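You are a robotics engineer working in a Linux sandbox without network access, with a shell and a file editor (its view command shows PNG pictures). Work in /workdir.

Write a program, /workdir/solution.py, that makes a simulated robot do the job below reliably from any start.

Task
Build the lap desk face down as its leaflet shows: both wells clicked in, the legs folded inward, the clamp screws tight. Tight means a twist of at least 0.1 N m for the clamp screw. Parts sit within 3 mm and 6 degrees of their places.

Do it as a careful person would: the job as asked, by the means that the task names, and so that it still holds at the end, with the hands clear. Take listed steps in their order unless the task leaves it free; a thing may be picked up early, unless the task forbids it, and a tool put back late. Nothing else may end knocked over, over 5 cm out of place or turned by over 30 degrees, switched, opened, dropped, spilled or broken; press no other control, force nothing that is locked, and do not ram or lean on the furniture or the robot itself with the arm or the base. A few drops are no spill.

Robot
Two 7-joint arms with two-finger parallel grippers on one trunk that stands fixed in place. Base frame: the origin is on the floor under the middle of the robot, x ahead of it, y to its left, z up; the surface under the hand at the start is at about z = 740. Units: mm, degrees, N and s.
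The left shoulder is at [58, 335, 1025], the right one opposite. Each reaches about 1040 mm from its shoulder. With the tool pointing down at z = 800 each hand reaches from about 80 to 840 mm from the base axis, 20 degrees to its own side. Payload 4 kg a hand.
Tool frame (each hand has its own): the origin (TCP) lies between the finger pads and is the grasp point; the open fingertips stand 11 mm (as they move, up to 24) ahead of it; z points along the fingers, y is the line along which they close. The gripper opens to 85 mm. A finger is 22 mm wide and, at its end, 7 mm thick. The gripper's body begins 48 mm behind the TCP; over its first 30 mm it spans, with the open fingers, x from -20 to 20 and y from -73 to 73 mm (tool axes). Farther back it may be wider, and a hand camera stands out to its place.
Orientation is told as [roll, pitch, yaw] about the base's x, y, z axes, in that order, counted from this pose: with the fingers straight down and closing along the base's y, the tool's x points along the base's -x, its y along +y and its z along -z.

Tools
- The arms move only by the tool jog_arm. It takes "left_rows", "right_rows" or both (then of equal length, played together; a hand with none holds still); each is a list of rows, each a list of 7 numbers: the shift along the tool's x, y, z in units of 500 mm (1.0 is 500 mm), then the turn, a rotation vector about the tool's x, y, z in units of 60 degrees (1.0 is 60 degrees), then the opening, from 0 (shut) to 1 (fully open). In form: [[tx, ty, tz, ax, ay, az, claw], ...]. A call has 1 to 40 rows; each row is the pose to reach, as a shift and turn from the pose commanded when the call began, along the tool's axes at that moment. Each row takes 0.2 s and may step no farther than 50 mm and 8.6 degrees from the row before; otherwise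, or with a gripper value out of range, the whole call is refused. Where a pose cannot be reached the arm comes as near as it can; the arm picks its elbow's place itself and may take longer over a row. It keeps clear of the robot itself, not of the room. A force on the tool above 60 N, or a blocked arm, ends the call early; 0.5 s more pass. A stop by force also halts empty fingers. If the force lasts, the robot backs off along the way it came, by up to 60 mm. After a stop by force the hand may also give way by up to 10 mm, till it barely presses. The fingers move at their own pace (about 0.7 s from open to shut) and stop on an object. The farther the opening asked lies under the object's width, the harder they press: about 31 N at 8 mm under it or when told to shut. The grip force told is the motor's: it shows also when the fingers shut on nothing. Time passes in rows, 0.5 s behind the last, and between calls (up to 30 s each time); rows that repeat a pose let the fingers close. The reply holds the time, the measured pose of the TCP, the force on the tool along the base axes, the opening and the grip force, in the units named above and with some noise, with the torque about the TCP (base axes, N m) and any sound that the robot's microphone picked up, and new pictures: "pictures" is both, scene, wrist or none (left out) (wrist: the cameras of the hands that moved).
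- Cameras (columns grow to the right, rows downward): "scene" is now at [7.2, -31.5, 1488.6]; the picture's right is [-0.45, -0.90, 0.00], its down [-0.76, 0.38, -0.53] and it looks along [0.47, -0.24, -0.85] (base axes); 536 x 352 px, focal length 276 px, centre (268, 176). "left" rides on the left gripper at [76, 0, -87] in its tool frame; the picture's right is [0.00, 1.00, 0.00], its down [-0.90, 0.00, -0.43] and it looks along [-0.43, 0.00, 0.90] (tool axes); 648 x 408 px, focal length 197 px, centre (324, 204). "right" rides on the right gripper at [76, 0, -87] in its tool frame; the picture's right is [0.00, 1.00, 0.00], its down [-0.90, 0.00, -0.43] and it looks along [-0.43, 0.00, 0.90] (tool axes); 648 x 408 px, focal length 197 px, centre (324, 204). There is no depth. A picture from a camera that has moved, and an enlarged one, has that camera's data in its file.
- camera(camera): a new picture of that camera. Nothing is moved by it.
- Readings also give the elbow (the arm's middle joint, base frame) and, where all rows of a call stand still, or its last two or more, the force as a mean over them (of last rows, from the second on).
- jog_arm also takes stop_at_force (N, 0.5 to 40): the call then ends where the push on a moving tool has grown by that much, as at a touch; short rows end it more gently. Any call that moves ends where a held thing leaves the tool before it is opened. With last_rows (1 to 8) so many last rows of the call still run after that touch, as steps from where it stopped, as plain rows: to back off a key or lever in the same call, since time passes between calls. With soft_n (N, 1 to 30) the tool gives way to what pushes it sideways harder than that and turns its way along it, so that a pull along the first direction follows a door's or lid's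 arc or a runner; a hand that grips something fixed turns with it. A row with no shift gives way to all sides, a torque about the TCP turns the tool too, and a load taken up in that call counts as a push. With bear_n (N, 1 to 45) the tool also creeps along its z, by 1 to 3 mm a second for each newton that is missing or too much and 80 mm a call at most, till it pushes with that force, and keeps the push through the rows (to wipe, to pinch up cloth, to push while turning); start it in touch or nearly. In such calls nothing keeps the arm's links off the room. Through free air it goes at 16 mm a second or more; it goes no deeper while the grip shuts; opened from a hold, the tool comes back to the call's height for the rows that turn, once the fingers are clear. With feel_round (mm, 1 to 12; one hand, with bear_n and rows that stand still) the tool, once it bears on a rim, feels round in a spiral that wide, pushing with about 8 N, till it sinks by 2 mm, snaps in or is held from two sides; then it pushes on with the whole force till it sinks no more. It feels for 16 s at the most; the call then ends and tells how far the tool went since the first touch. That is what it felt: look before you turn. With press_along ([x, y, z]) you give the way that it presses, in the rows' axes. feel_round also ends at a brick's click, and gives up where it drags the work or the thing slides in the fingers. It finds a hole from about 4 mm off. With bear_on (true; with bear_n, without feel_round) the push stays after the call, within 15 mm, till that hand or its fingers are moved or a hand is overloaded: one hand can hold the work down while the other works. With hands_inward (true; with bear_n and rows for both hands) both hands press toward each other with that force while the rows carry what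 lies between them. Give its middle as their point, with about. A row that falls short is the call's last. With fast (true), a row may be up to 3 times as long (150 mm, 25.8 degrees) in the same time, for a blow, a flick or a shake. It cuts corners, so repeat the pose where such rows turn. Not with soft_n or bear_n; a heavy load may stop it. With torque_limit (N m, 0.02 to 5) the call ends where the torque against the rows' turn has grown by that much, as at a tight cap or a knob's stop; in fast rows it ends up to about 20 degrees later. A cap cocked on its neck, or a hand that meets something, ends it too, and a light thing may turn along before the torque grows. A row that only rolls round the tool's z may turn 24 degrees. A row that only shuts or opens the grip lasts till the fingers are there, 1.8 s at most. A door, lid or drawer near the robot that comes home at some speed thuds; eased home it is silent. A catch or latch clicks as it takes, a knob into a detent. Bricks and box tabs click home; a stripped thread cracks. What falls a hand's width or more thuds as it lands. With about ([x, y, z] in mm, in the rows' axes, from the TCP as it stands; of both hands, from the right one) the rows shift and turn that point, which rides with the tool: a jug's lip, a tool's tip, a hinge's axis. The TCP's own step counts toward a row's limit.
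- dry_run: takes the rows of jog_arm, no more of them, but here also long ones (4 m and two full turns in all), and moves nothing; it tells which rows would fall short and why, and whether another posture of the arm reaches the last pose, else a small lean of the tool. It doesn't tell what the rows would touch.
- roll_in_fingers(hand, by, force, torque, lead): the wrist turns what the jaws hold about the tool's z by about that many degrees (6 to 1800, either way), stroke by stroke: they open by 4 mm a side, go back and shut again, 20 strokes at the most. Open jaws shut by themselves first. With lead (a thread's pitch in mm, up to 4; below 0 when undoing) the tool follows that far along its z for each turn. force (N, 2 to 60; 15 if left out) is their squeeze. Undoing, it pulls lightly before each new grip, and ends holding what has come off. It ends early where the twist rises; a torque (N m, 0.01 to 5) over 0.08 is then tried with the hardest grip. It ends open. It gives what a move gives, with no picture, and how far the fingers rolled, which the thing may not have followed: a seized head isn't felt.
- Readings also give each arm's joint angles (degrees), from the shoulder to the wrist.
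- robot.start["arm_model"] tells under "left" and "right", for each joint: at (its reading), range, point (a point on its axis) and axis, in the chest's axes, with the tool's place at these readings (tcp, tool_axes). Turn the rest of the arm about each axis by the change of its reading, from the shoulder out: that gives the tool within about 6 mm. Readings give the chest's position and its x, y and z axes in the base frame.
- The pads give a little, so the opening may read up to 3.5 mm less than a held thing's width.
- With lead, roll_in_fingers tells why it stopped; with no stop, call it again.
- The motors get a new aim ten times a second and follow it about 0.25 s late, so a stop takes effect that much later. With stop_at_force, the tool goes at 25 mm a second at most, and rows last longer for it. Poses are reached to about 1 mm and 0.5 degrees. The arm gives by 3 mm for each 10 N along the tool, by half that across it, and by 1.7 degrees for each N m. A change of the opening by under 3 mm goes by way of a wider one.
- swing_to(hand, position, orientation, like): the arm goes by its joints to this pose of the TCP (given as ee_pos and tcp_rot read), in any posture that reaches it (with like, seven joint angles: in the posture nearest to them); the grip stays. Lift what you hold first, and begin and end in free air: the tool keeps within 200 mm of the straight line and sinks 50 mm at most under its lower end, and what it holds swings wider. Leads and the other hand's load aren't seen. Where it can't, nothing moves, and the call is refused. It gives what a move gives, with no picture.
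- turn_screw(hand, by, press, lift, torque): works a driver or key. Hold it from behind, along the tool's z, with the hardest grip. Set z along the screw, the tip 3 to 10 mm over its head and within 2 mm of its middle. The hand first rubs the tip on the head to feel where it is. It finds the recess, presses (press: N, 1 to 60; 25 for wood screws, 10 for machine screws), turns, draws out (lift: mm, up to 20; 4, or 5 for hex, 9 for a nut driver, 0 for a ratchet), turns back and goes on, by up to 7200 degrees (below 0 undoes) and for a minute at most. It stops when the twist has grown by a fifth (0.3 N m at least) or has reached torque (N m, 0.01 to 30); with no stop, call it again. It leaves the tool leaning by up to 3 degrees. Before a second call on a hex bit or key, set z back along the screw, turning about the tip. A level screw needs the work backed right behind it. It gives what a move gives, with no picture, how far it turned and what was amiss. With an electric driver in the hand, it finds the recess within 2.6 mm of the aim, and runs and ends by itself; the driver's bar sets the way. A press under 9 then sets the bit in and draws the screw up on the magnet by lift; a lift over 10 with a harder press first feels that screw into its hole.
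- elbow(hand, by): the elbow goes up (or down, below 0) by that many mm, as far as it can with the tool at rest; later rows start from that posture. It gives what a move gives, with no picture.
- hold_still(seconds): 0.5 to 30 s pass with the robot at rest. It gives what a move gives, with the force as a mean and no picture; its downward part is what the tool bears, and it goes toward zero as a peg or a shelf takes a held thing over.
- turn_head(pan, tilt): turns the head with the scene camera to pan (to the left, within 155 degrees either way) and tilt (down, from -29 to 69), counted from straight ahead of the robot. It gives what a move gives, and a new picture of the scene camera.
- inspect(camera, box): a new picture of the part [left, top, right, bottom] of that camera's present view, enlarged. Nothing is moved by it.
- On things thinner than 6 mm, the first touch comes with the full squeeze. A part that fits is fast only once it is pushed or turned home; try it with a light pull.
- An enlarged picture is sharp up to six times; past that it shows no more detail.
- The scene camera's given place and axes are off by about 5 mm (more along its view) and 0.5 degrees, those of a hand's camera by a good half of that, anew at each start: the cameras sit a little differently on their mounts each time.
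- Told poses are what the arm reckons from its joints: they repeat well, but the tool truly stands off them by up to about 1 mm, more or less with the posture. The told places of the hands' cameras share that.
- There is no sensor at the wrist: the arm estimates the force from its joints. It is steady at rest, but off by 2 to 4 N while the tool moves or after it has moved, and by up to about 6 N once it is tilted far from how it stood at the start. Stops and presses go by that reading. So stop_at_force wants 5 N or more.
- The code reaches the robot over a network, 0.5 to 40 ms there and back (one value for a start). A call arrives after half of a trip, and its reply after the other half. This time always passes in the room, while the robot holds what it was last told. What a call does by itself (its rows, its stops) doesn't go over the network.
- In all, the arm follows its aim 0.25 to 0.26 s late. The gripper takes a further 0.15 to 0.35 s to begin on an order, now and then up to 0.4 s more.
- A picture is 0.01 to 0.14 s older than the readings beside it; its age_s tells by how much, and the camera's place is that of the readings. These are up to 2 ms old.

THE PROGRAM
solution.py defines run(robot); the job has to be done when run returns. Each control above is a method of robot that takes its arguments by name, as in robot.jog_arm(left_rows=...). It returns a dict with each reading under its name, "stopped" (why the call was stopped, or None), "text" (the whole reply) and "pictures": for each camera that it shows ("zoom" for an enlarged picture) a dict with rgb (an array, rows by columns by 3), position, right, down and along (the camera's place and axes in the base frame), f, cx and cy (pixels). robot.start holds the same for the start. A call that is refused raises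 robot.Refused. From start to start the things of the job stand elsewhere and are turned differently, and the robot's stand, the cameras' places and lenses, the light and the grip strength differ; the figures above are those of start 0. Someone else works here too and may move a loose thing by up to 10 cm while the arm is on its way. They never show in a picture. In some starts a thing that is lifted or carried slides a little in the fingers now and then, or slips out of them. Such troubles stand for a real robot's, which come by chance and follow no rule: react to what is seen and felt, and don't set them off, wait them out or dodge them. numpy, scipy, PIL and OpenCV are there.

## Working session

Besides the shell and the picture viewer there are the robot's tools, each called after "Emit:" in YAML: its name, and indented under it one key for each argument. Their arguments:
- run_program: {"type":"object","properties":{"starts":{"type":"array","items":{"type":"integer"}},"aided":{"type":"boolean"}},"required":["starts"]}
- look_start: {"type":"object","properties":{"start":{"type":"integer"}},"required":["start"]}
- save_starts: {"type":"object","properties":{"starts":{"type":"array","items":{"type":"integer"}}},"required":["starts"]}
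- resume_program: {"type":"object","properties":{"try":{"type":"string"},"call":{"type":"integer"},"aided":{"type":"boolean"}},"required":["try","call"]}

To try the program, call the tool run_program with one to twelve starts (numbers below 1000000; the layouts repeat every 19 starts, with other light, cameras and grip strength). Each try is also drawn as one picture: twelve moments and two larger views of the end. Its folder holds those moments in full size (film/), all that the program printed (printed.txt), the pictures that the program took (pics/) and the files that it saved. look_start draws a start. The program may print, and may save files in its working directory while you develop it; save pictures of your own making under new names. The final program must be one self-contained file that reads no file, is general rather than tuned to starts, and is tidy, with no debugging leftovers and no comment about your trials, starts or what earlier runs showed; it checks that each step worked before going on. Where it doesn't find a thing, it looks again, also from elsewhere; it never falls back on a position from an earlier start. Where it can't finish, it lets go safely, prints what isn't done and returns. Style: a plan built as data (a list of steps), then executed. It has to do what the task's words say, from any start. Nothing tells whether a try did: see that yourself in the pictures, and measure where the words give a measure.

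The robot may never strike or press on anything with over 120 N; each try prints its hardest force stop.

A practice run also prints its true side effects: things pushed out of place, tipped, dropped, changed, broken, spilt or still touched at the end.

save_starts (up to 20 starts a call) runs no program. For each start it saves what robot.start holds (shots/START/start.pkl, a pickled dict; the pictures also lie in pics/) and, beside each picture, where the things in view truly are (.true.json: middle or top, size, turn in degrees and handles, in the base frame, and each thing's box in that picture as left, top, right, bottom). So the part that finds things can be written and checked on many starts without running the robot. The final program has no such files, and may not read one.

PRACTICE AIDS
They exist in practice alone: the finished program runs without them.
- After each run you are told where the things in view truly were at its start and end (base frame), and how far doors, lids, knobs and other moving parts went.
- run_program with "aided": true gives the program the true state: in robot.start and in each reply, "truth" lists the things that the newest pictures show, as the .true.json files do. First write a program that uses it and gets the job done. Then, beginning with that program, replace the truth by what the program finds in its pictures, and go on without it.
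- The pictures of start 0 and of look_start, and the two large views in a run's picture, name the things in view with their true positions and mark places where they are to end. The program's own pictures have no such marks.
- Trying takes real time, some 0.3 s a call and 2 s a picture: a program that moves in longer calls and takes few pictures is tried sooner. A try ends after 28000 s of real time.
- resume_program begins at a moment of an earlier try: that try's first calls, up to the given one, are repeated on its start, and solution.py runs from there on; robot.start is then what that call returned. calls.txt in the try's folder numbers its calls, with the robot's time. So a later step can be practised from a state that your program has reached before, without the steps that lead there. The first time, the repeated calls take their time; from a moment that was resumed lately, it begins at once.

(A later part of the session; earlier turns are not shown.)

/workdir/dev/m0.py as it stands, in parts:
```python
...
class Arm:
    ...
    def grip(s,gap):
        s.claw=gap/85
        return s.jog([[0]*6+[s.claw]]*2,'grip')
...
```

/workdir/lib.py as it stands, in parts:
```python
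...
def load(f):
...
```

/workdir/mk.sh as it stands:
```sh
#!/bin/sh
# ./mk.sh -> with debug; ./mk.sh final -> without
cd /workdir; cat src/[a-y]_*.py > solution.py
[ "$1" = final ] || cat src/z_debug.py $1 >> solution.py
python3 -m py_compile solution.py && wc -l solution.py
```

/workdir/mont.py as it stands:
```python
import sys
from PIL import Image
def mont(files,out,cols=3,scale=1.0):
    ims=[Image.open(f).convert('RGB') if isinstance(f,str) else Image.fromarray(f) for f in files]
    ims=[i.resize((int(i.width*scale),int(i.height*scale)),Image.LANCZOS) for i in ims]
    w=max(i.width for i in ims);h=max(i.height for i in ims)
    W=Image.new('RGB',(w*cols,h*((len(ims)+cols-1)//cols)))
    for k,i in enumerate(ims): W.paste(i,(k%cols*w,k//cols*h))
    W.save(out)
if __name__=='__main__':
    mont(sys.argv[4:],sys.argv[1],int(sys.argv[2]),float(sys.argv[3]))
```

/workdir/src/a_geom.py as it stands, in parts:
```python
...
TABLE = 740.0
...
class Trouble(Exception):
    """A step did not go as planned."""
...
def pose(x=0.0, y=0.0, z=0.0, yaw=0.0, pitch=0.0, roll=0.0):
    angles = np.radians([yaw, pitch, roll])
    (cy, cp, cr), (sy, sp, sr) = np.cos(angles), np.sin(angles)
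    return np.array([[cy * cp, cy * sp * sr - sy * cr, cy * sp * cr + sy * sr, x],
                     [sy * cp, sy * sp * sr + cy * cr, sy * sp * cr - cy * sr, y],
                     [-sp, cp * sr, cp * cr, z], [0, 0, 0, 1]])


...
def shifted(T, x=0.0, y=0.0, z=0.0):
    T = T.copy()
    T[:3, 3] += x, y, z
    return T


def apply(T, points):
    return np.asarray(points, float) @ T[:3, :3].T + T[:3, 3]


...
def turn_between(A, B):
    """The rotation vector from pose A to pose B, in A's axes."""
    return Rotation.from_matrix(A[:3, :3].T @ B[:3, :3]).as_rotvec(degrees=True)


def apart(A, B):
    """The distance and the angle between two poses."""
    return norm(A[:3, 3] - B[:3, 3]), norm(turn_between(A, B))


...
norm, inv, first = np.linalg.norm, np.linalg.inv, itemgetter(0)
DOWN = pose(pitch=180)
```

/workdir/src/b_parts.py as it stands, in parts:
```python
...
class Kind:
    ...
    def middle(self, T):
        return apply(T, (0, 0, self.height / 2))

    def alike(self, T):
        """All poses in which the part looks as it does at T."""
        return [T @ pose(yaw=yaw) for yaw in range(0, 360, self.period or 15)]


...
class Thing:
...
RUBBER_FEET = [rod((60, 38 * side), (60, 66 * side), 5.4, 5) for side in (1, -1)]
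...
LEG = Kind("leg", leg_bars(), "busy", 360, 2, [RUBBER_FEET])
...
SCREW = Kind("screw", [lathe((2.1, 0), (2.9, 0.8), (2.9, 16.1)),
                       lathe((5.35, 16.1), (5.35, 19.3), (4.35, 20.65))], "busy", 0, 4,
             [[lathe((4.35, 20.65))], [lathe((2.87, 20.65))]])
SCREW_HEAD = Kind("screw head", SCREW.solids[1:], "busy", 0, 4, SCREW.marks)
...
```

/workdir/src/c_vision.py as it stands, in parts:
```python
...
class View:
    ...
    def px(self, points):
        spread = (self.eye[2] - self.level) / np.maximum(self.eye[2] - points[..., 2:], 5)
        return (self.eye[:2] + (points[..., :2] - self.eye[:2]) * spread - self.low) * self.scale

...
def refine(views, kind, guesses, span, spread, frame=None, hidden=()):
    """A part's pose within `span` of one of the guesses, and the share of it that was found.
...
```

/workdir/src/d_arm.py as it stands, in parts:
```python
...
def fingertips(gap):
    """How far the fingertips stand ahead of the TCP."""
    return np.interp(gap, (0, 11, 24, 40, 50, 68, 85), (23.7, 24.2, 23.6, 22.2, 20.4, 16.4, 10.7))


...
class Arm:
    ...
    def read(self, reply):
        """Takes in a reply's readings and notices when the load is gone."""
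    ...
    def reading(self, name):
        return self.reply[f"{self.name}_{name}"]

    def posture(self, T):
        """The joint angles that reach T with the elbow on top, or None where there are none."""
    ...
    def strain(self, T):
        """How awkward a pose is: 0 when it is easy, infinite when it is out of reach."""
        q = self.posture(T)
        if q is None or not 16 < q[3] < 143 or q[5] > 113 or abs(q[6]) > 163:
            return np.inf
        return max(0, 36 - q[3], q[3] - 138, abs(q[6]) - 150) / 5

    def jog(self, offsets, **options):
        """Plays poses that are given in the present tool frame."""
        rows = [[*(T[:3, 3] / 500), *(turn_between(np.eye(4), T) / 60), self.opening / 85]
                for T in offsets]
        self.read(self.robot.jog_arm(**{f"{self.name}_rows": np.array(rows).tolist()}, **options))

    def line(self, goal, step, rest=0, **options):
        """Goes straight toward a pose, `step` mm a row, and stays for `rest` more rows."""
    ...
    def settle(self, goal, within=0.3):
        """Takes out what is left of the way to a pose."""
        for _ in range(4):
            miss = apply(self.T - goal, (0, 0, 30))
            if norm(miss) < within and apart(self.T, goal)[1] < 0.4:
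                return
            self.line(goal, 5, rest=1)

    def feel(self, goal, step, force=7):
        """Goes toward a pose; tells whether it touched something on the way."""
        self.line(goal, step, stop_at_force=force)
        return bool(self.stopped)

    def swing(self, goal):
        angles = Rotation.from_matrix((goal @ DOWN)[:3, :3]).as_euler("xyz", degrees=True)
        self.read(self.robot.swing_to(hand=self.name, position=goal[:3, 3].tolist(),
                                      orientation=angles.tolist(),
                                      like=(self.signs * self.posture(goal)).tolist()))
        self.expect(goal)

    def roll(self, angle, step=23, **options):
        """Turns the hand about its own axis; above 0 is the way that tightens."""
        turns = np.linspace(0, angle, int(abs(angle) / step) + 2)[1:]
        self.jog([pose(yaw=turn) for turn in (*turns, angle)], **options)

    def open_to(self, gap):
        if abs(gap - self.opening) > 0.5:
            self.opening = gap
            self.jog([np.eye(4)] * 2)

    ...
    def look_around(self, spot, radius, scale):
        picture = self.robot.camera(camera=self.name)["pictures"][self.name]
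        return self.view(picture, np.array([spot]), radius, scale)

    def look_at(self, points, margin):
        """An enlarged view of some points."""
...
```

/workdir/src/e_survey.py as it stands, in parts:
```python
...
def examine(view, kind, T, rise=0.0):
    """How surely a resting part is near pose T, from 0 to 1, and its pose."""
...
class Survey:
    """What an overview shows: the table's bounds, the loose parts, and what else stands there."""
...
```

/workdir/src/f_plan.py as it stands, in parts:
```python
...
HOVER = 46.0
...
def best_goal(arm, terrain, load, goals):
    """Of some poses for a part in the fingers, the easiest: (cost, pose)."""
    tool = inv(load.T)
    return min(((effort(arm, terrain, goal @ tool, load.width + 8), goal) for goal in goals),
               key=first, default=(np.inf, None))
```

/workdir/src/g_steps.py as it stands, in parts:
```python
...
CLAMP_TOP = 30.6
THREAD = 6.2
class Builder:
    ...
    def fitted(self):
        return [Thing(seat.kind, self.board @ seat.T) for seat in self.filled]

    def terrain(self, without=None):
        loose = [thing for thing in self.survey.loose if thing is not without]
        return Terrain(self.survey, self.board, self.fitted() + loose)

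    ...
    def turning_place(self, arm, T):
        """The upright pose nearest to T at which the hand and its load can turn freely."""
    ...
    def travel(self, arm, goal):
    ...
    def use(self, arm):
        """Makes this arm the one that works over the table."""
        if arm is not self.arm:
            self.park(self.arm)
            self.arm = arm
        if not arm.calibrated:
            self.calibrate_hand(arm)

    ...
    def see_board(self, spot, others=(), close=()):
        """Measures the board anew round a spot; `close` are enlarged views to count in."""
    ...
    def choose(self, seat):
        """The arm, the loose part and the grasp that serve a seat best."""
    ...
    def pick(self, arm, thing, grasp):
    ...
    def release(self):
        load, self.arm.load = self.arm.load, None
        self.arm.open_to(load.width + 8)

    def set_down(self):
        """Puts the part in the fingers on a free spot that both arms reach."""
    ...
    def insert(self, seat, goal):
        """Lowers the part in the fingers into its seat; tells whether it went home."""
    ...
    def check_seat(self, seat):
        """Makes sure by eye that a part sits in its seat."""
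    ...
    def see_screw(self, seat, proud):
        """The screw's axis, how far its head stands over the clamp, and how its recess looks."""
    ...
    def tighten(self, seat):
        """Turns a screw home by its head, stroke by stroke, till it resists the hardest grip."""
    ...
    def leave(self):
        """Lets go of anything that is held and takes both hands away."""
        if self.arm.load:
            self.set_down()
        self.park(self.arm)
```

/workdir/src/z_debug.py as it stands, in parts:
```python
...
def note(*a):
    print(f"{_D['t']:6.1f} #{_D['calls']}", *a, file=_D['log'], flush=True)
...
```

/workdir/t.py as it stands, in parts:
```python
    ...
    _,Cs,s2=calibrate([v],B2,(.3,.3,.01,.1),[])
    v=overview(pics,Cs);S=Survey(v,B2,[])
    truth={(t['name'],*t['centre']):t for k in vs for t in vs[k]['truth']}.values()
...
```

View /workdir/v/a.png

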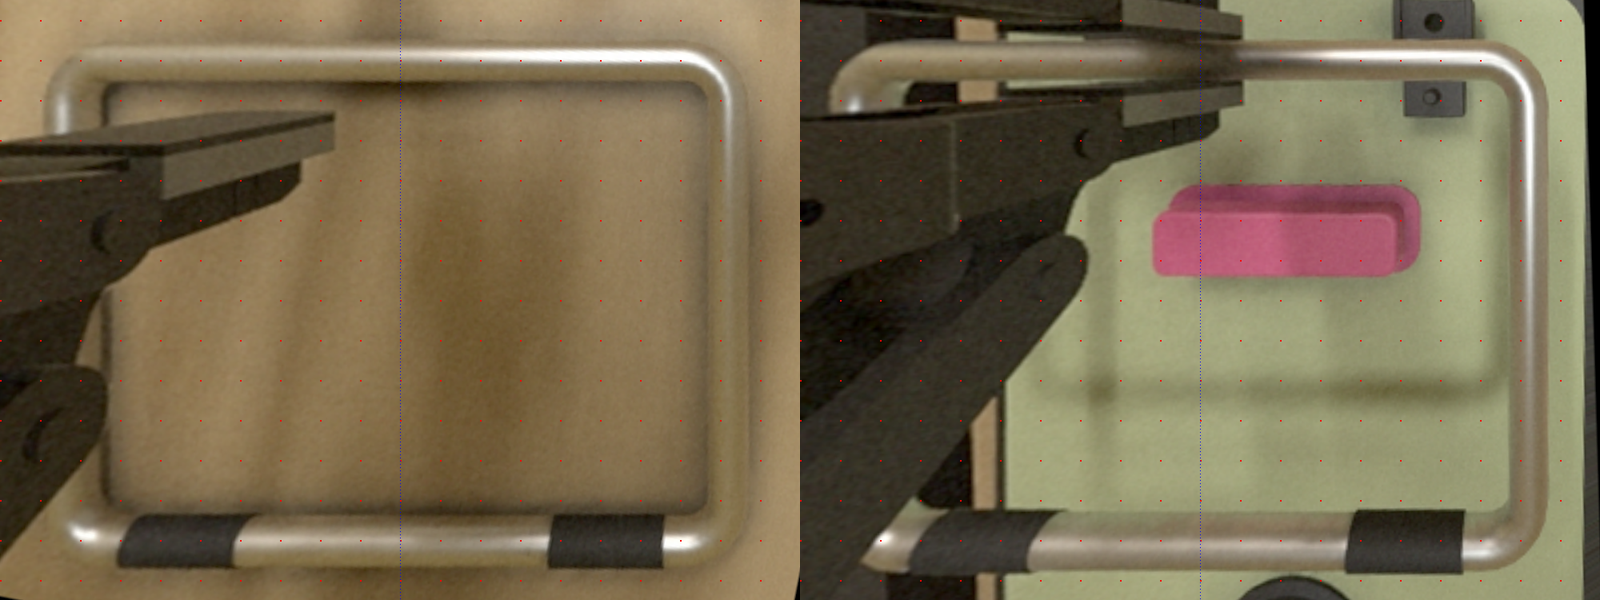

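```bash
cd /workdir && cat > ed.py <<'E'
class F:
    def __init__(s,n): import glob; s.f=glob.glob(f'/workdir/src/{n}_*.py')[0]; s.s=open(s.f).read()
    def __enter__(s): return s
    def __exit__(s,e,*a):
        if not e: open(s.f,'w').write(s.s)
    def r(s,a,b):
        assert s.s.count(a)==1,(s.s.count(a),a); s.s=s.s.replace(a,b)
    def cut(s,a,b,new):
        assert s.s.count(a)==1,(s.s.count(a),a); i=s.s.index(a);j=s.s.index(b,i) if b else len(s.s); s.s=s.s[:i]+new+s.s[j:]
E
python3 - <<'E'
from ed import F
with F('b') as f:
    f.r('''BOARD_HOLES = ''','''FOOT_ENDS = [np.array([(60 + 5.3 * np.sin(t), y, 5 + 5.3 * np.cos(t))
                       for t in np.linspace(-1, 1, 40)]) for y in (-66, -38, 38, 66)]
BOARD_HOLES = ''')
    f.r('360, 2, [RUBBER_FEET])','360, 2, FOOT_ENDS)')
    f.r('# outlines seen within it','# bodies or curves that are seen within it')
with F('c') as f:
    f.r('''    hulls = []
''','''    if isinstance(solids, np.ndarray):
        tangent = np.gradient(view.px(apply(T, solids)), axis=0)
        return solids, tangent[:, ::-1] * [1, -1] / norm(tangent, axis=1, keepdims=True)
    hulls = []
''')
    f.r('''"""Points of the solids that lie on their joint outline, and its normals in the view."""''','''"""The points on a curve, or on the joint outline of solids, and their normals in the view."""''')
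with F('d') as f:
    f.r('''    def read(self, reply):
        """Takes in a reply's readings and notices when the load is gone."""
''','''    def read(self, reply, aim=None):
        """Takes in a reply's readings and notices when the load is gone.

        Rows count from the pose last commanded, so that is kept as long as the arm follows it.
        """
''')
    f.r('''        if self.load and ("left''','''        follows = aim is not None and not self.stopped and max(apart(aim, self.T)) < 2.5
        self.aim = aim if follows else self.T
        if self.load and ("left''')
    f.r('''        self.read(self.robot.jog_arm(**{f"{self.name}_rows": np.array(rows).tolist()}, **options))
''','''        reply = self.robot.jog_arm(**{f"{self.name}_rows": np.array(rows).tolist()}, **options)
        self.read(reply, None if "bear_n" in options else self.aim @ offsets[-1])
''')
    f.r("apply(inv(self.T), goal[:3, 3]), turn_between(self.T, goal)","apply(inv(self.aim), goal[:3, 3]), turn_between(self.aim, goal)")
    f.cut("    def settle(","    def feel(","")
    f.r("self.posture(goal)).tolist()))","self.posture(goal)).tolist()), goal)")
    f.r("for turn in (*turns, angle)], **options)","for turn in turns], **options)")
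with F('e') as f:
    f.r("def __init__(self, view, board, fitted):","def __init__(self, view, board, fitted, doubted):")
    f.r("self.view, self.board = view, board","self.view, self.board, self.doubted = view, board, doubted")
    f.r('''            found.append(examine(self.view, kind, T))
''','''            sureness, T = examine(self.view, kind, T)
            doubts = sum(thing.kind is kind and apart(T, thing.T)[0] < 6 for thing in self.doubted)
            found.append((sureness * 0.6 ** doubts, T))
''')
    f.r("taken.append(Thing(kind, T))","taken.append(Thing(kind, T, sureness))")
with F('b') as f:
    f.r('''    kind: Kind
    T: np.ndarray
''','''    kind: Kind
    T: np.ndarray
    sureness: float = 1.0
''')
with F('g') as f:
    f.r("self.filled, self.blocked = [], []","self.filled, self.blocked, self.doubted = [], [], []")
    f.r('''        lacking = TABLE + HOVER - apply(arm.T, points)[:, 2].min()
''','''        dip = min(80, 0.02 * arm.reading("joint angles")[2] ** 2)   # of a swing to elbow-up
        lacking = TABLE + HOVER + dip - apply(arm.T, points)[:, 2].min()
''')
    f.r("arm.line(shifted(arm.T, z=lacking), 10, rest=1)","arm.line(shifted(arm.aim, z=lacking), 10)")
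    f.r("self.turning_place(arm, arm.T), self","self.turning_place(arm, arm.aim), self")
    f.cut("        self.travel(arm, pose(x, y + 60","        board, offset, score",'''        stations = [pose(x, y, TABLE + 140, yaw=outward - turn) @ DOWN for turn in (70, 180, 290)]
        views = []
        for T in stations:
            self.travel(arm, T)
            arm.open_to(85)
            views.append(arm.look_around((x, y, TABLE + 12), 230, 1.0))
''')
    f.r('''        self.survey = Survey(view, self.board, self.fitted())
''','''        held = [Thing(arm.load.kind, arm.T @ arm.load.T) for arm in self.arms if arm.load]
        self.survey = Survey(view, self.board, self.fitted() + held, self.doubted)
''')
    f.r('''        if score < 0.35:
''','''        if score < 0.4:
            self.doubted.append(thing)
''')
    f.cut("        guesses = [pads @","        if rival >",'''        slides = [pose(pitch=pitch) for pitch in (0, -4, 4, -9, 9)]
        if load.kind is LEG:
            slides += [pose(roll=roll) for roll in range(-12, 13, 2)]
        guesses = [pads @ slide @ inv(pads) @ arm.T @ load.T for slide in slides]
        T, score = refine([view], load.kind, guesses[:1], 2, (1, 0.5, 0.4, 1, 1, 0.4), arm.T)
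        U, rival = refine([view], load.kind, guesses, 6, (3, 0.5, 3, 1, 8, 2), arm.T)
''')
    f.r('''                    cost += 2 * (arm is not self.arm) + 3 * (not arm.calibrated)
''','''                    cost += 2 * (arm is not self.arm) + 3 * (not arm.calibrated)
                    cost += 100 * max(0, 0.4 - thing.sureness) * (thing.kind is not LEG)
''')
    f.cut("        above = shifted(goal, z=thing","        if touched and",'''        arm.line(shifted(goal, z=HOVER - 10), 10)
        touched = arm.feel(goal, 4)
''')
    f.r("        arm.settle(goal, 0.4)\n","")
    f.r("        arm.load.T[1, 3] = inv(grasp.T)[1, 3]\n","        arm.load.T[1, 3] = inv(grasp.T)[1, 3]\n")
    f.r("arm.line(shifted(arm.T, z=HOVER + 12 * (thing.kind is LEG)), 10, rest=1)","arm.line(shifted(goal, z=HOVER + 12 * (thing.kind is LEG)), 10)")
    f.cut("        above = shifted(home, z=seat.depth","    def check_seat",'''        arm.line(shifted(home, z=seat.depth + 4), 8)
        arm.feel(shifted(home, z=-4), 1.5)
        heard = arm.reply["text"]
        press = dict(bear_n=seat.push, press_along=(-arm.T[2, :3]).tolist())
        if "snap" not in heard and (seat.clicks or arm.T[2, 3] > home[2, 3] + 1.5):
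            arm.jog([np.eye(4)] * 8, **press)
            heard += arm.reply["text"]
        if "snap" not in heard and arm.T[2, 3] > home[2, 3] + 3 and load.kind is not LEG:
            arm.jog([np.eye(4)] * 8, feel_round=2, **press)
            heard += arm.reply["text"]
        return "snap" in heard or arm.T[2, 3] < home[2, 3] + 3

''')
    f.cut("    def check_seat","    # tightening",'''    def check_seat(self, seat):
        """Tells by eye whether a part sits in its seat; one that lies beside it counts as loose."""
        arm, kind = self.arm, SCREW_HEAD if seat.kind is SCREW else seat.kind
        goal = self.board @ seat.T
        self.see_board(goal[:3, 3], [Thing(seat.kind, goal)])
        goal = self.board @ seat.T
        view = arm.look_at(apply(goal, kind.points), 12)
        T, score = refine([view], kind, [goal], 8, (1, 1, 0.5, 2 * bool(kind.period), 1, 1))
        if score < 0.3:
            raise Trouble(f"{seat.name} is not to be seen in its place")
        if norm(kind.middle(T) - kind.middle(goal)) < 1.8 and apart(T, goal)[1] < 4:
            return True
        self.survey.loose.append(Thing(seat.kind, T))
        return False

    def fit(self, seat):
        """Takes a loose part to its seat, by way of a free spot if one grasp cannot do it."""
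        for _ in range(4):
            if not self.arm.load:
                self.pick(*self.choose(seat))
            goals = seat.kind.alike(self.board @ seat.T)
            cost, goal = best_goal(self.arm, self.terrain(), self.arm.load, goals)
            if cost < 30 and any(self.insert(seat, self.board @ local)
                                 for local in [inv(self.board) @ goal] * 2):
                self.release()
                self.arm.line(shifted(self.arm.T, z=35), 10, rest=2)
                if self.check_seat(seat):
                    self.filled.append(seat)
                    return
            else:
                self.set_down()
        raise Trouble(f"{seat.name} does not go in")

''')
    f.r('''            terrain = self.terrain(without=thing)
''','''            terrain = self.terrain(without=thing)
            in_the_seat = apart(thing.T, goals[0])[0] < seat.kind.radius + 10
''')
    f.r("cost += 100 * max(0, 0.4 - thing.sureness) * (thing.kind is not LEG)","cost += 100 * (max(0, 0.4 - thing.sureness) - in_the_seat)")
    f.cut("    def tighten(","    def leave(",'''    def tighten(self, seat):
        """Turns a screw home by its head, stroke by stroke, till it resists the hardest grip."""
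        start = self.board @ pose(*seat.T[:2, 3], CLAMP_TOP + fingertips(19))
        options = [(arm.strain(T) + (arm is not self.arm) + abs(arm.posture(T)[6] + 60) / 200,
                    arm, T) for arm in self.arms
                   for T in (start @ pose(yaw=yaw) @ DOWN for yaw in (90, -90))
                   if arm.strain(T) < np.inf and arm.posture(T)[6] < 45]
        if not options:
            raise Trouble(f"{seat.name} is out of reach")
        _, arm, hand = min(options, key=first)
        self.use(arm)
        arm.open_to(19)
        self.travel(arm, shifted(hand, z=25), swing=True)
        axis, proud, _ = self.see_screw(seat, THREAD)
        hand[:2, 3] = axis[:2]
        if arm.feel(shifted(hand, z=4), 4) or not arm.feel(shifted(hand, z=-6), 1, 8):
            raise Trouble(f"the clamp under {seat.name} was not felt")
        hand[2, 3] = arm.T[2, 3] + 0.4
        arm.line(shifted(hand, z=12), 6)
        arm.swing(shifted(hand, z=12))
        arm.line(hand, 4, rest=2)
        before = None
        for _ in range(24):
            axis, proud, recess = self.see_screw(seat, proud)
            same = before is not None and np.corrcoef(before, recess)[0, 1]
            note(f"proud {proud:.2f} same {same:.3f}", apply(inv(arm.T), axis))
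            if same > 0.9 and proud < 1.2:
                return
            before = recess
            if norm(axis[:2] - hand[:2, 3]) > 1.3:
                hand[:2, 3] = axis[:2]
                arm.line(hand, 2)
            stroke = 135 if proud > 0.2 else 45
            for _ in range(5 if proud > 2.6 else 3 if proud > 1.6 else 1):
                arm.open_to(0)
                if abs(arm.gap - 10.6) > 1.5:
                    arm.open_to(19)
                    raise Trouble(f"the fingers did not get {seat.name}")
                arm.roll(stroke, stroke / 5.9)
                arm.open_to(19)
                arm.roll(-stroke)
        raise Trouble(f"{seat.name} does not get tight")

''')
    f.r("    def travel(self, arm, goal):","    def travel(self, arm, goal, swing=False):")
    f.r("if distance > 40 or angle > 20:","if swing or distance > 40 or angle > 20:")
with F('z') as f:
    f.r("note('  ', h[0], name[:5],","note('  ', h[0], name[:5],")
E
sed -i 's/Survey(v,B2,\[\])/Survey(v,B2,[],[])/' t.py
cat > t3.py <<'E'
from lib import *
for f in sorted(glob.glob('runs/025_*/see*.pkl')):
    d=pickle.load(open(f,'rb'))
    if d['kind']!='leg': continue
    d=load(f);T,s=refine(d['views'],d['kind'],d['guesses'],d['span'],d['spread'],d['frame'],d['hidden'])
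    print(f[14:-4],d['fn'],'%.2f'%d['s'],LEG.middle(d['T'])-d['true']['centre'],'-> %.2f'%s,LEG.middle(T)-d['true']['centre'],d['true']['tilt']) if d['span']!=2 else 0
E
python3 t3.py; ./mk.sh
```

```text
1/see016 see_loose 0.76 [ 0.23 -0.3   0.02] -> 0.75 [ 0.23 -0.29 -0.08] 0
1/see018 see_load 0.57 [ 0.51 -1.31  4.46] -> 0.52 [ 0.72 -1.13  5.8 ] 4
1/see021 check_seat 0.73 [ 4.   -0.86 -0.07] -> 0.64 [ 4.02 -0.88 -0.07] 0
1/see022 see_loose 0.79 [-0.85 -0.62 -0.31] -> 0.82 [-0.73 -0.66 -0.37] 0
1/see024 see_load 0.84 [-0.03 -0.73 -0.94] -> 0.85 [-0.01 -0.77 -0.92] 0
1/see027 check_seat 0.72 [-0.13 -0.54 -0.45] -> 0.74 [-0.29 -0.54 -0.38] 0
1/see031 see_loose 0.70 [-1.32 -0.25 -0.1 ] -> 0.73 [-1.27 -0.28 -0.11] 0
1/see033 see_load 0.85 [-2.08 -0.67 -0.85] -> 0.87 [-2.09 -0.58 -0.88] 0
1/see036 check_seat 0.69 [-5.4  -1.35  0.17] -> 0.78 [-1.47 -1.34 -0.42] 0
1/see037 see_loose 0.73 [-0.88 -0.85 -0.27] -> 0.79 [-1.07 -0.8  -0.32] 0
1/see039 see_load 0.82 [-1.11 -0.54 -0.9 ] -> 0.86 [-1.08 -0.48 -0.81] 0
1/see042 check_seat 0.69 [-5.67 -0.37  0.03] -> 0.72 [-1.33 -0.48 -0.16] 0
1/see043 see_loose 0.75 [-0.62 -0.49 -0.1 ] -> 0.77 [-0.89 -0.46 -0.07] 0
1/see045 see_load 0.82 [-1.32 -0.42 -0.45] -> 0.85 [-1.28 -0.35 -0.29] 0
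1/see048 check_seat 0.61 [-5.89 -0.33 -0.27] -> 0.68 [-1.55 -0.15 -0.43] 0
1/see049 see_loose 0.71 [-0.98 -0.15 -0.21] -> 0.76 [-1.3  -0.08 -0.27] 0
1/see051 see_load 0.83 [-1.06 -0.3  -0.63] -> 0.85 [-1.05 -0.23 -0.5 ] 0
1/see054 check_seat 0.71 [-0.49 -0.05 -0.17] -> 0.73 [-1.21 -0.04 -0.36] 0
4/see016 see_loose 0.68 [-0.49 -1.06 -0.96] -> 0.71 [-0.43 -0.99 -0.98] 0
4/see018 see_load 0.85 [-0.03 -0.7  -1.51] -> 0.87 [-0.02 -0.7  -1.55] 0
4/see021 check_seat 0.78 [ 0.97 -0.47 -0.17] -> 0.74 [ 0.04 -0.46 -0.65] 0
4/see022 see_loose 0.77 [-0.4  -0.37 -0.48] -> 0.79 [-0.36 -0.33 -0.46] 0
4/see024 see_load 0.85 [-0.38 -0.13 -1.45] -> 0.86 [-0.39 -0.11 -1.44] 0
4/see027 check_seat 0.72 [-3.94 -0.41 -0.08] -> 0.83 [-0.13 -0.63 -0.56] 0
4/see028 see_loose 0.62 [ 3.5  -1.21  0.07] -> 0.70 [ 0.22 -0.89 -0.03] 0
4/see030 see_load 0.84 [ 0.87 -0.53 -0.59] -> 0.83 [ 0.89 -0.5  -0.57] 0
4/see033 check_seat 0.63 [ 3.48 -0.28 -0.02] -> 0.68 [ 0.25  0.01 -0.25] 0
4/see034 see_loose 0.63 [ 3.54 -0.3  -0.05] -> 0.61 [-0.81 -0.7  -0.07] 0
4/see036 see_load 0.83 [ 0.56 -0.48 -0.24] -> 0.84 [ 0.51 -0.57 -0.89] 0
4/see039 check_seat 0.48 [ 3.26 -2.8   0.13] -> 0.50 [ 0.8  -1.06 -0.07] 0
4/see040 see_loose 0.59 [ 1.47 -0.31  0.01] -> 0.63 [ 0.3  -0.23 -0.01] 0
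4/see042 see_load 0.85 [ 0.29  0.03 -0.86] -> 0.84 [ 0.3   0.06 -0.87] 0
4/see045 check_seat 0.49 [ 1.3  -2.63 -0.1 ] -> 0.43 [ 0.29 -1.99  0.25] 0
1278 solution.py
```

```bash
cd /workdir && ls && wc -l src/*
```

```text
__pycache__
dev
ed.py
lg.sh
lib.py
mk.sh
mont.py
pics
runs
shots
solution.py
src
start0
t.py
t2.py
t3.py
t4.py
v
   91 src/a_geom.py
   74 src/b_parts.py
  237 src/c_vision.py
  173 src/d_arm.py
  136 src/e_survey.py
   82 src/f_plan.py
  355 src/g_steps.py
   43 src/h_run.py
   87 src/z_debug.py
 1278 total
```

```bash
cd /workdir && cat src/a_geom.py src/b_parts.py
```

```text
"""Builds the lap desk face down: wells, legs, clamps, screws.

The head camera finds the parts. The hand cameras, calibrated on the board, measure each
part before it is gripped, again in the fingers, and once more in its place.
Units are mm, degrees and N. A pose is a 4 x 4 matrix.
"""
import itertools
from dataclasses import dataclass, field
from functools import cache, cached_property
from operator import itemgetter

import cv2
import numpy as np
from scipy import ndimage, optimize
from scipy.spatial.transform import Rotation

TABLE = 740.0
WORK_AREA = np.array([[190.0, -570.0], [880.0, 340.0]])


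class Trouble(Exception):
    """A step did not go as planned."""


# ------------------------------------------------------------------------------- geometry

def pose(x=0.0, y=0.0, z=0.0, yaw=0.0, pitch=0.0, roll=0.0):
    angles = np.radians([yaw, pitch, roll])
    (cy, cp, cr), (sy, sp, sr) = np.cos(angles), np.sin(angles)
    return np.array([[cy * cp, cy * sp * sr - sy * cr, cy * sp * cr + sy * sr, x],
                     [sy * cp, sy * sp * sr + cy * cr, sy * sp * cr - cy * sr, y],
                     [-sp, cp * sr, cp * cr, z], [0, 0, 0, 1]])


def heading(T):
    """A pose's turn about the vertical, told by its y axis."""
    return np.degrees(np.arctan2(-T[0, 1], T[1, 1]))


def shifted(T, x=0.0, y=0.0, z=0.0):
    T = T.copy()
    T[:3, 3] += x, y, z
    return T


def apply(T, points):
    return np.asarray(points, float) @ T[:3, :3].T + T[:3, 3]


def wrap(angle, period=360.0):
    return (angle + period / 2) % period - period / 2


def turn_between(A, B):
    """The rotation vector from pose A to pose B, in A's axes."""
    return Rotation.from_matrix(A[:3, :3].T @ B[:3, :3]).as_rotvec(degrees=True)


def apart(A, B):
    """The distance and the angle between two poses."""
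    return norm(A[:3, 3] - B[:3, 3]), norm(turn_between(A, B))


def prism(a, b, r, *levels, x=0.0, y=0.0):
    """A rectangle of half sides a, b and corner radius r round (x, y), at each level."""
    arc = np.linspace(0, np.pi / 2, 1 if r == 0 else int(3 + 2 * r ** 0.5))
    return np.array([(x + sx * (a - r) + r * np.cos(t), y + sy * (b - r) + r * np.sin(t), z)
                     for k, (sx, sy) in enumerate([(1, 1), (-1, 1), (-1, -1), (1, -1)])
                     for t in arc + k * np.pi / 2 for z in levels])


def lathe(*rings, x=0.0, y=0.0):
    """An upright round body, given as (radius, level) pairs."""
    return np.vstack([prism(r, r, r, z, x=x, y=y) for r, z in rings])


def rod(start, end, r, z):
    """A level round bar."""
    dx, dy = np.subtract(end, start)
    along = pose(*start, z, yaw=np.degrees(np.arctan2(dy, dx)), pitch=90)
    return apply(along, lathe((r, 0), (r, np.hypot(dx, dy))))


def disc(radius):
    return cv2.getStructuringElement(cv2.MORPH_ELLIPSE, (2 * int(radius) + 1,) * 2)


norm, inv, first = np.linalg.norm, np.linalg.inv, itemgetter(0)
DOWN = pose(pitch=180)


# ---------------------------------------------------------------------------------- parts

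@dataclass(eq=False)
class Kind:
    """A sort of part. Its frame has the origin under its middle, as it stands in the desk."""
    name: str
    solids: list                                # convex bodies that make up its outline
    tone: str                                   # how it stands out from the table
    period: int                                 # it looks the same after this turn (0: any)
    count: int = 1
    marks: list = field(default_factory=list)   # bodies or curves that are seen within it

    def __post_init__(self):
        self.points = np.vstack(self.solids)
        self.height = self.points[:, 2].max()
        self.radius = norm(self.points[:, :2], axis=1).max()
        self.outlines = [self.solids] + self.marks

    def middle(self, T):
        return apply(T, (0, 0, self.height / 2))

    def alike(self, T):
        """All poses in which the part looks as it does at T."""
        return [T @ pose(yaw=yaw) for yaw in range(0, 360, self.period or 15)]


@dataclass(eq=False)
class Thing:
    kind: Kind
    T: np.ndarray
    sureness: float = 1.0


def bearing(end, side):
    """The pair of blocks, with peg and cheeks, that takes a leg's hinge bar."""
    y = 52 * side
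    return [prism(7.13, 10.43, 0, 12, 21.9, x=127.3 * end, y=y),
            lathe((3, 21.9), (3, 29.5), x=127.4 * end, y=y),
            prism(7.7, 13.47, 0, 12, 21.9, x=153.4 * end, y=y),
            *(prism(7.7, 1.43, 0, 12, 25.15, x=153.4 * end, y=y + d) for d in (-12.04, 12.04))]


def leg_bars():
    bend = np.radians([0, 30, 60, 90])
    path = [(sx * 52 + 8 * np.cos(t), sy * 74 + 8 * np.sin(t))
            for k, (sx, sy) in enumerate([(1, 1), (-1, 1), (-1, -1), (1, -1)])
            for t in bend + k * np.pi / 2]
    return [rod(a, b, 5, 5) for a, b in zip(path, path[1:] + path[:1])]


CORNERS = list(itertools.product((1, -1), repeat=2))
RUBBER_FEET = [rod((60, 38 * side), (60, 66 * side), 5.4, 5) for side in (1, -1)]
FOOT_ENDS = [np.array([(60 + 5.3 * np.sin(t), y, 5 + 5.3 * np.cos(t))
                       for t in np.linspace(-1, 1, 40)]) for y in (-66, -38, 38, 66)]
BOARD_HOLES = [lathe((24.35, 12), x=77.4), prism(12.3, 42.2, 6.3, 12, x=-78)]

BOARD = Kind("board", [prism(166.2, 106.3, 18, 12)], "green", 360,
             marks=[BOARD_HOLES] + [bearing(*corner) for corner in CORNERS])
PEN_WELL = Kind("pen well", [lathe((21.8, 0), (23.1, 1.5), (23.1, 9)),
                             lathe((28, 8.8), (28, 10.8)),
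                             lathe((23, 10), (23, 25), (21.5, 26.5))], "grey", 0)
CRAYON_WELL = Kind("crayon well", [prism(12, 42, 6, 1, 9.5), prism(16, 46, 10, 9.2, 10.4),
                                   np.vstack([prism(11.6, 41.5, 5.6, 10),
                                              prism(10.6, 40.5, 4.7, 23.7)])], "pink", 180)
LEG = Kind("leg", leg_bars(), "busy", 360, 2, FOOT_ENDS)
CLAMP = Kind("clamp", [prism(20, 10, 0, 0, 8.6)], "grey", 180, 4,
             [[lathe((3.45, 8.6), x=x) for x in (-12.6, 12.6)]])
SCREW = Kind("screw", [lathe((2.1, 0), (2.9, 0.8), (2.9, 16.1)),
                       lathe((5.35, 16.1), (5.35, 19.3), (4.35, 20.65))], "busy", 0, 4,
             [[lathe((4.35, 20.65))], [lathe((2.87, 20.65))]])
SCREW_HEAD = Kind("screw head", SCREW.solids[1:], "busy", 0, 4, SCREW.marks)
PARTS = LEG, CRAYON_WELL, PEN_WELL, CLAMP, SCREW
```

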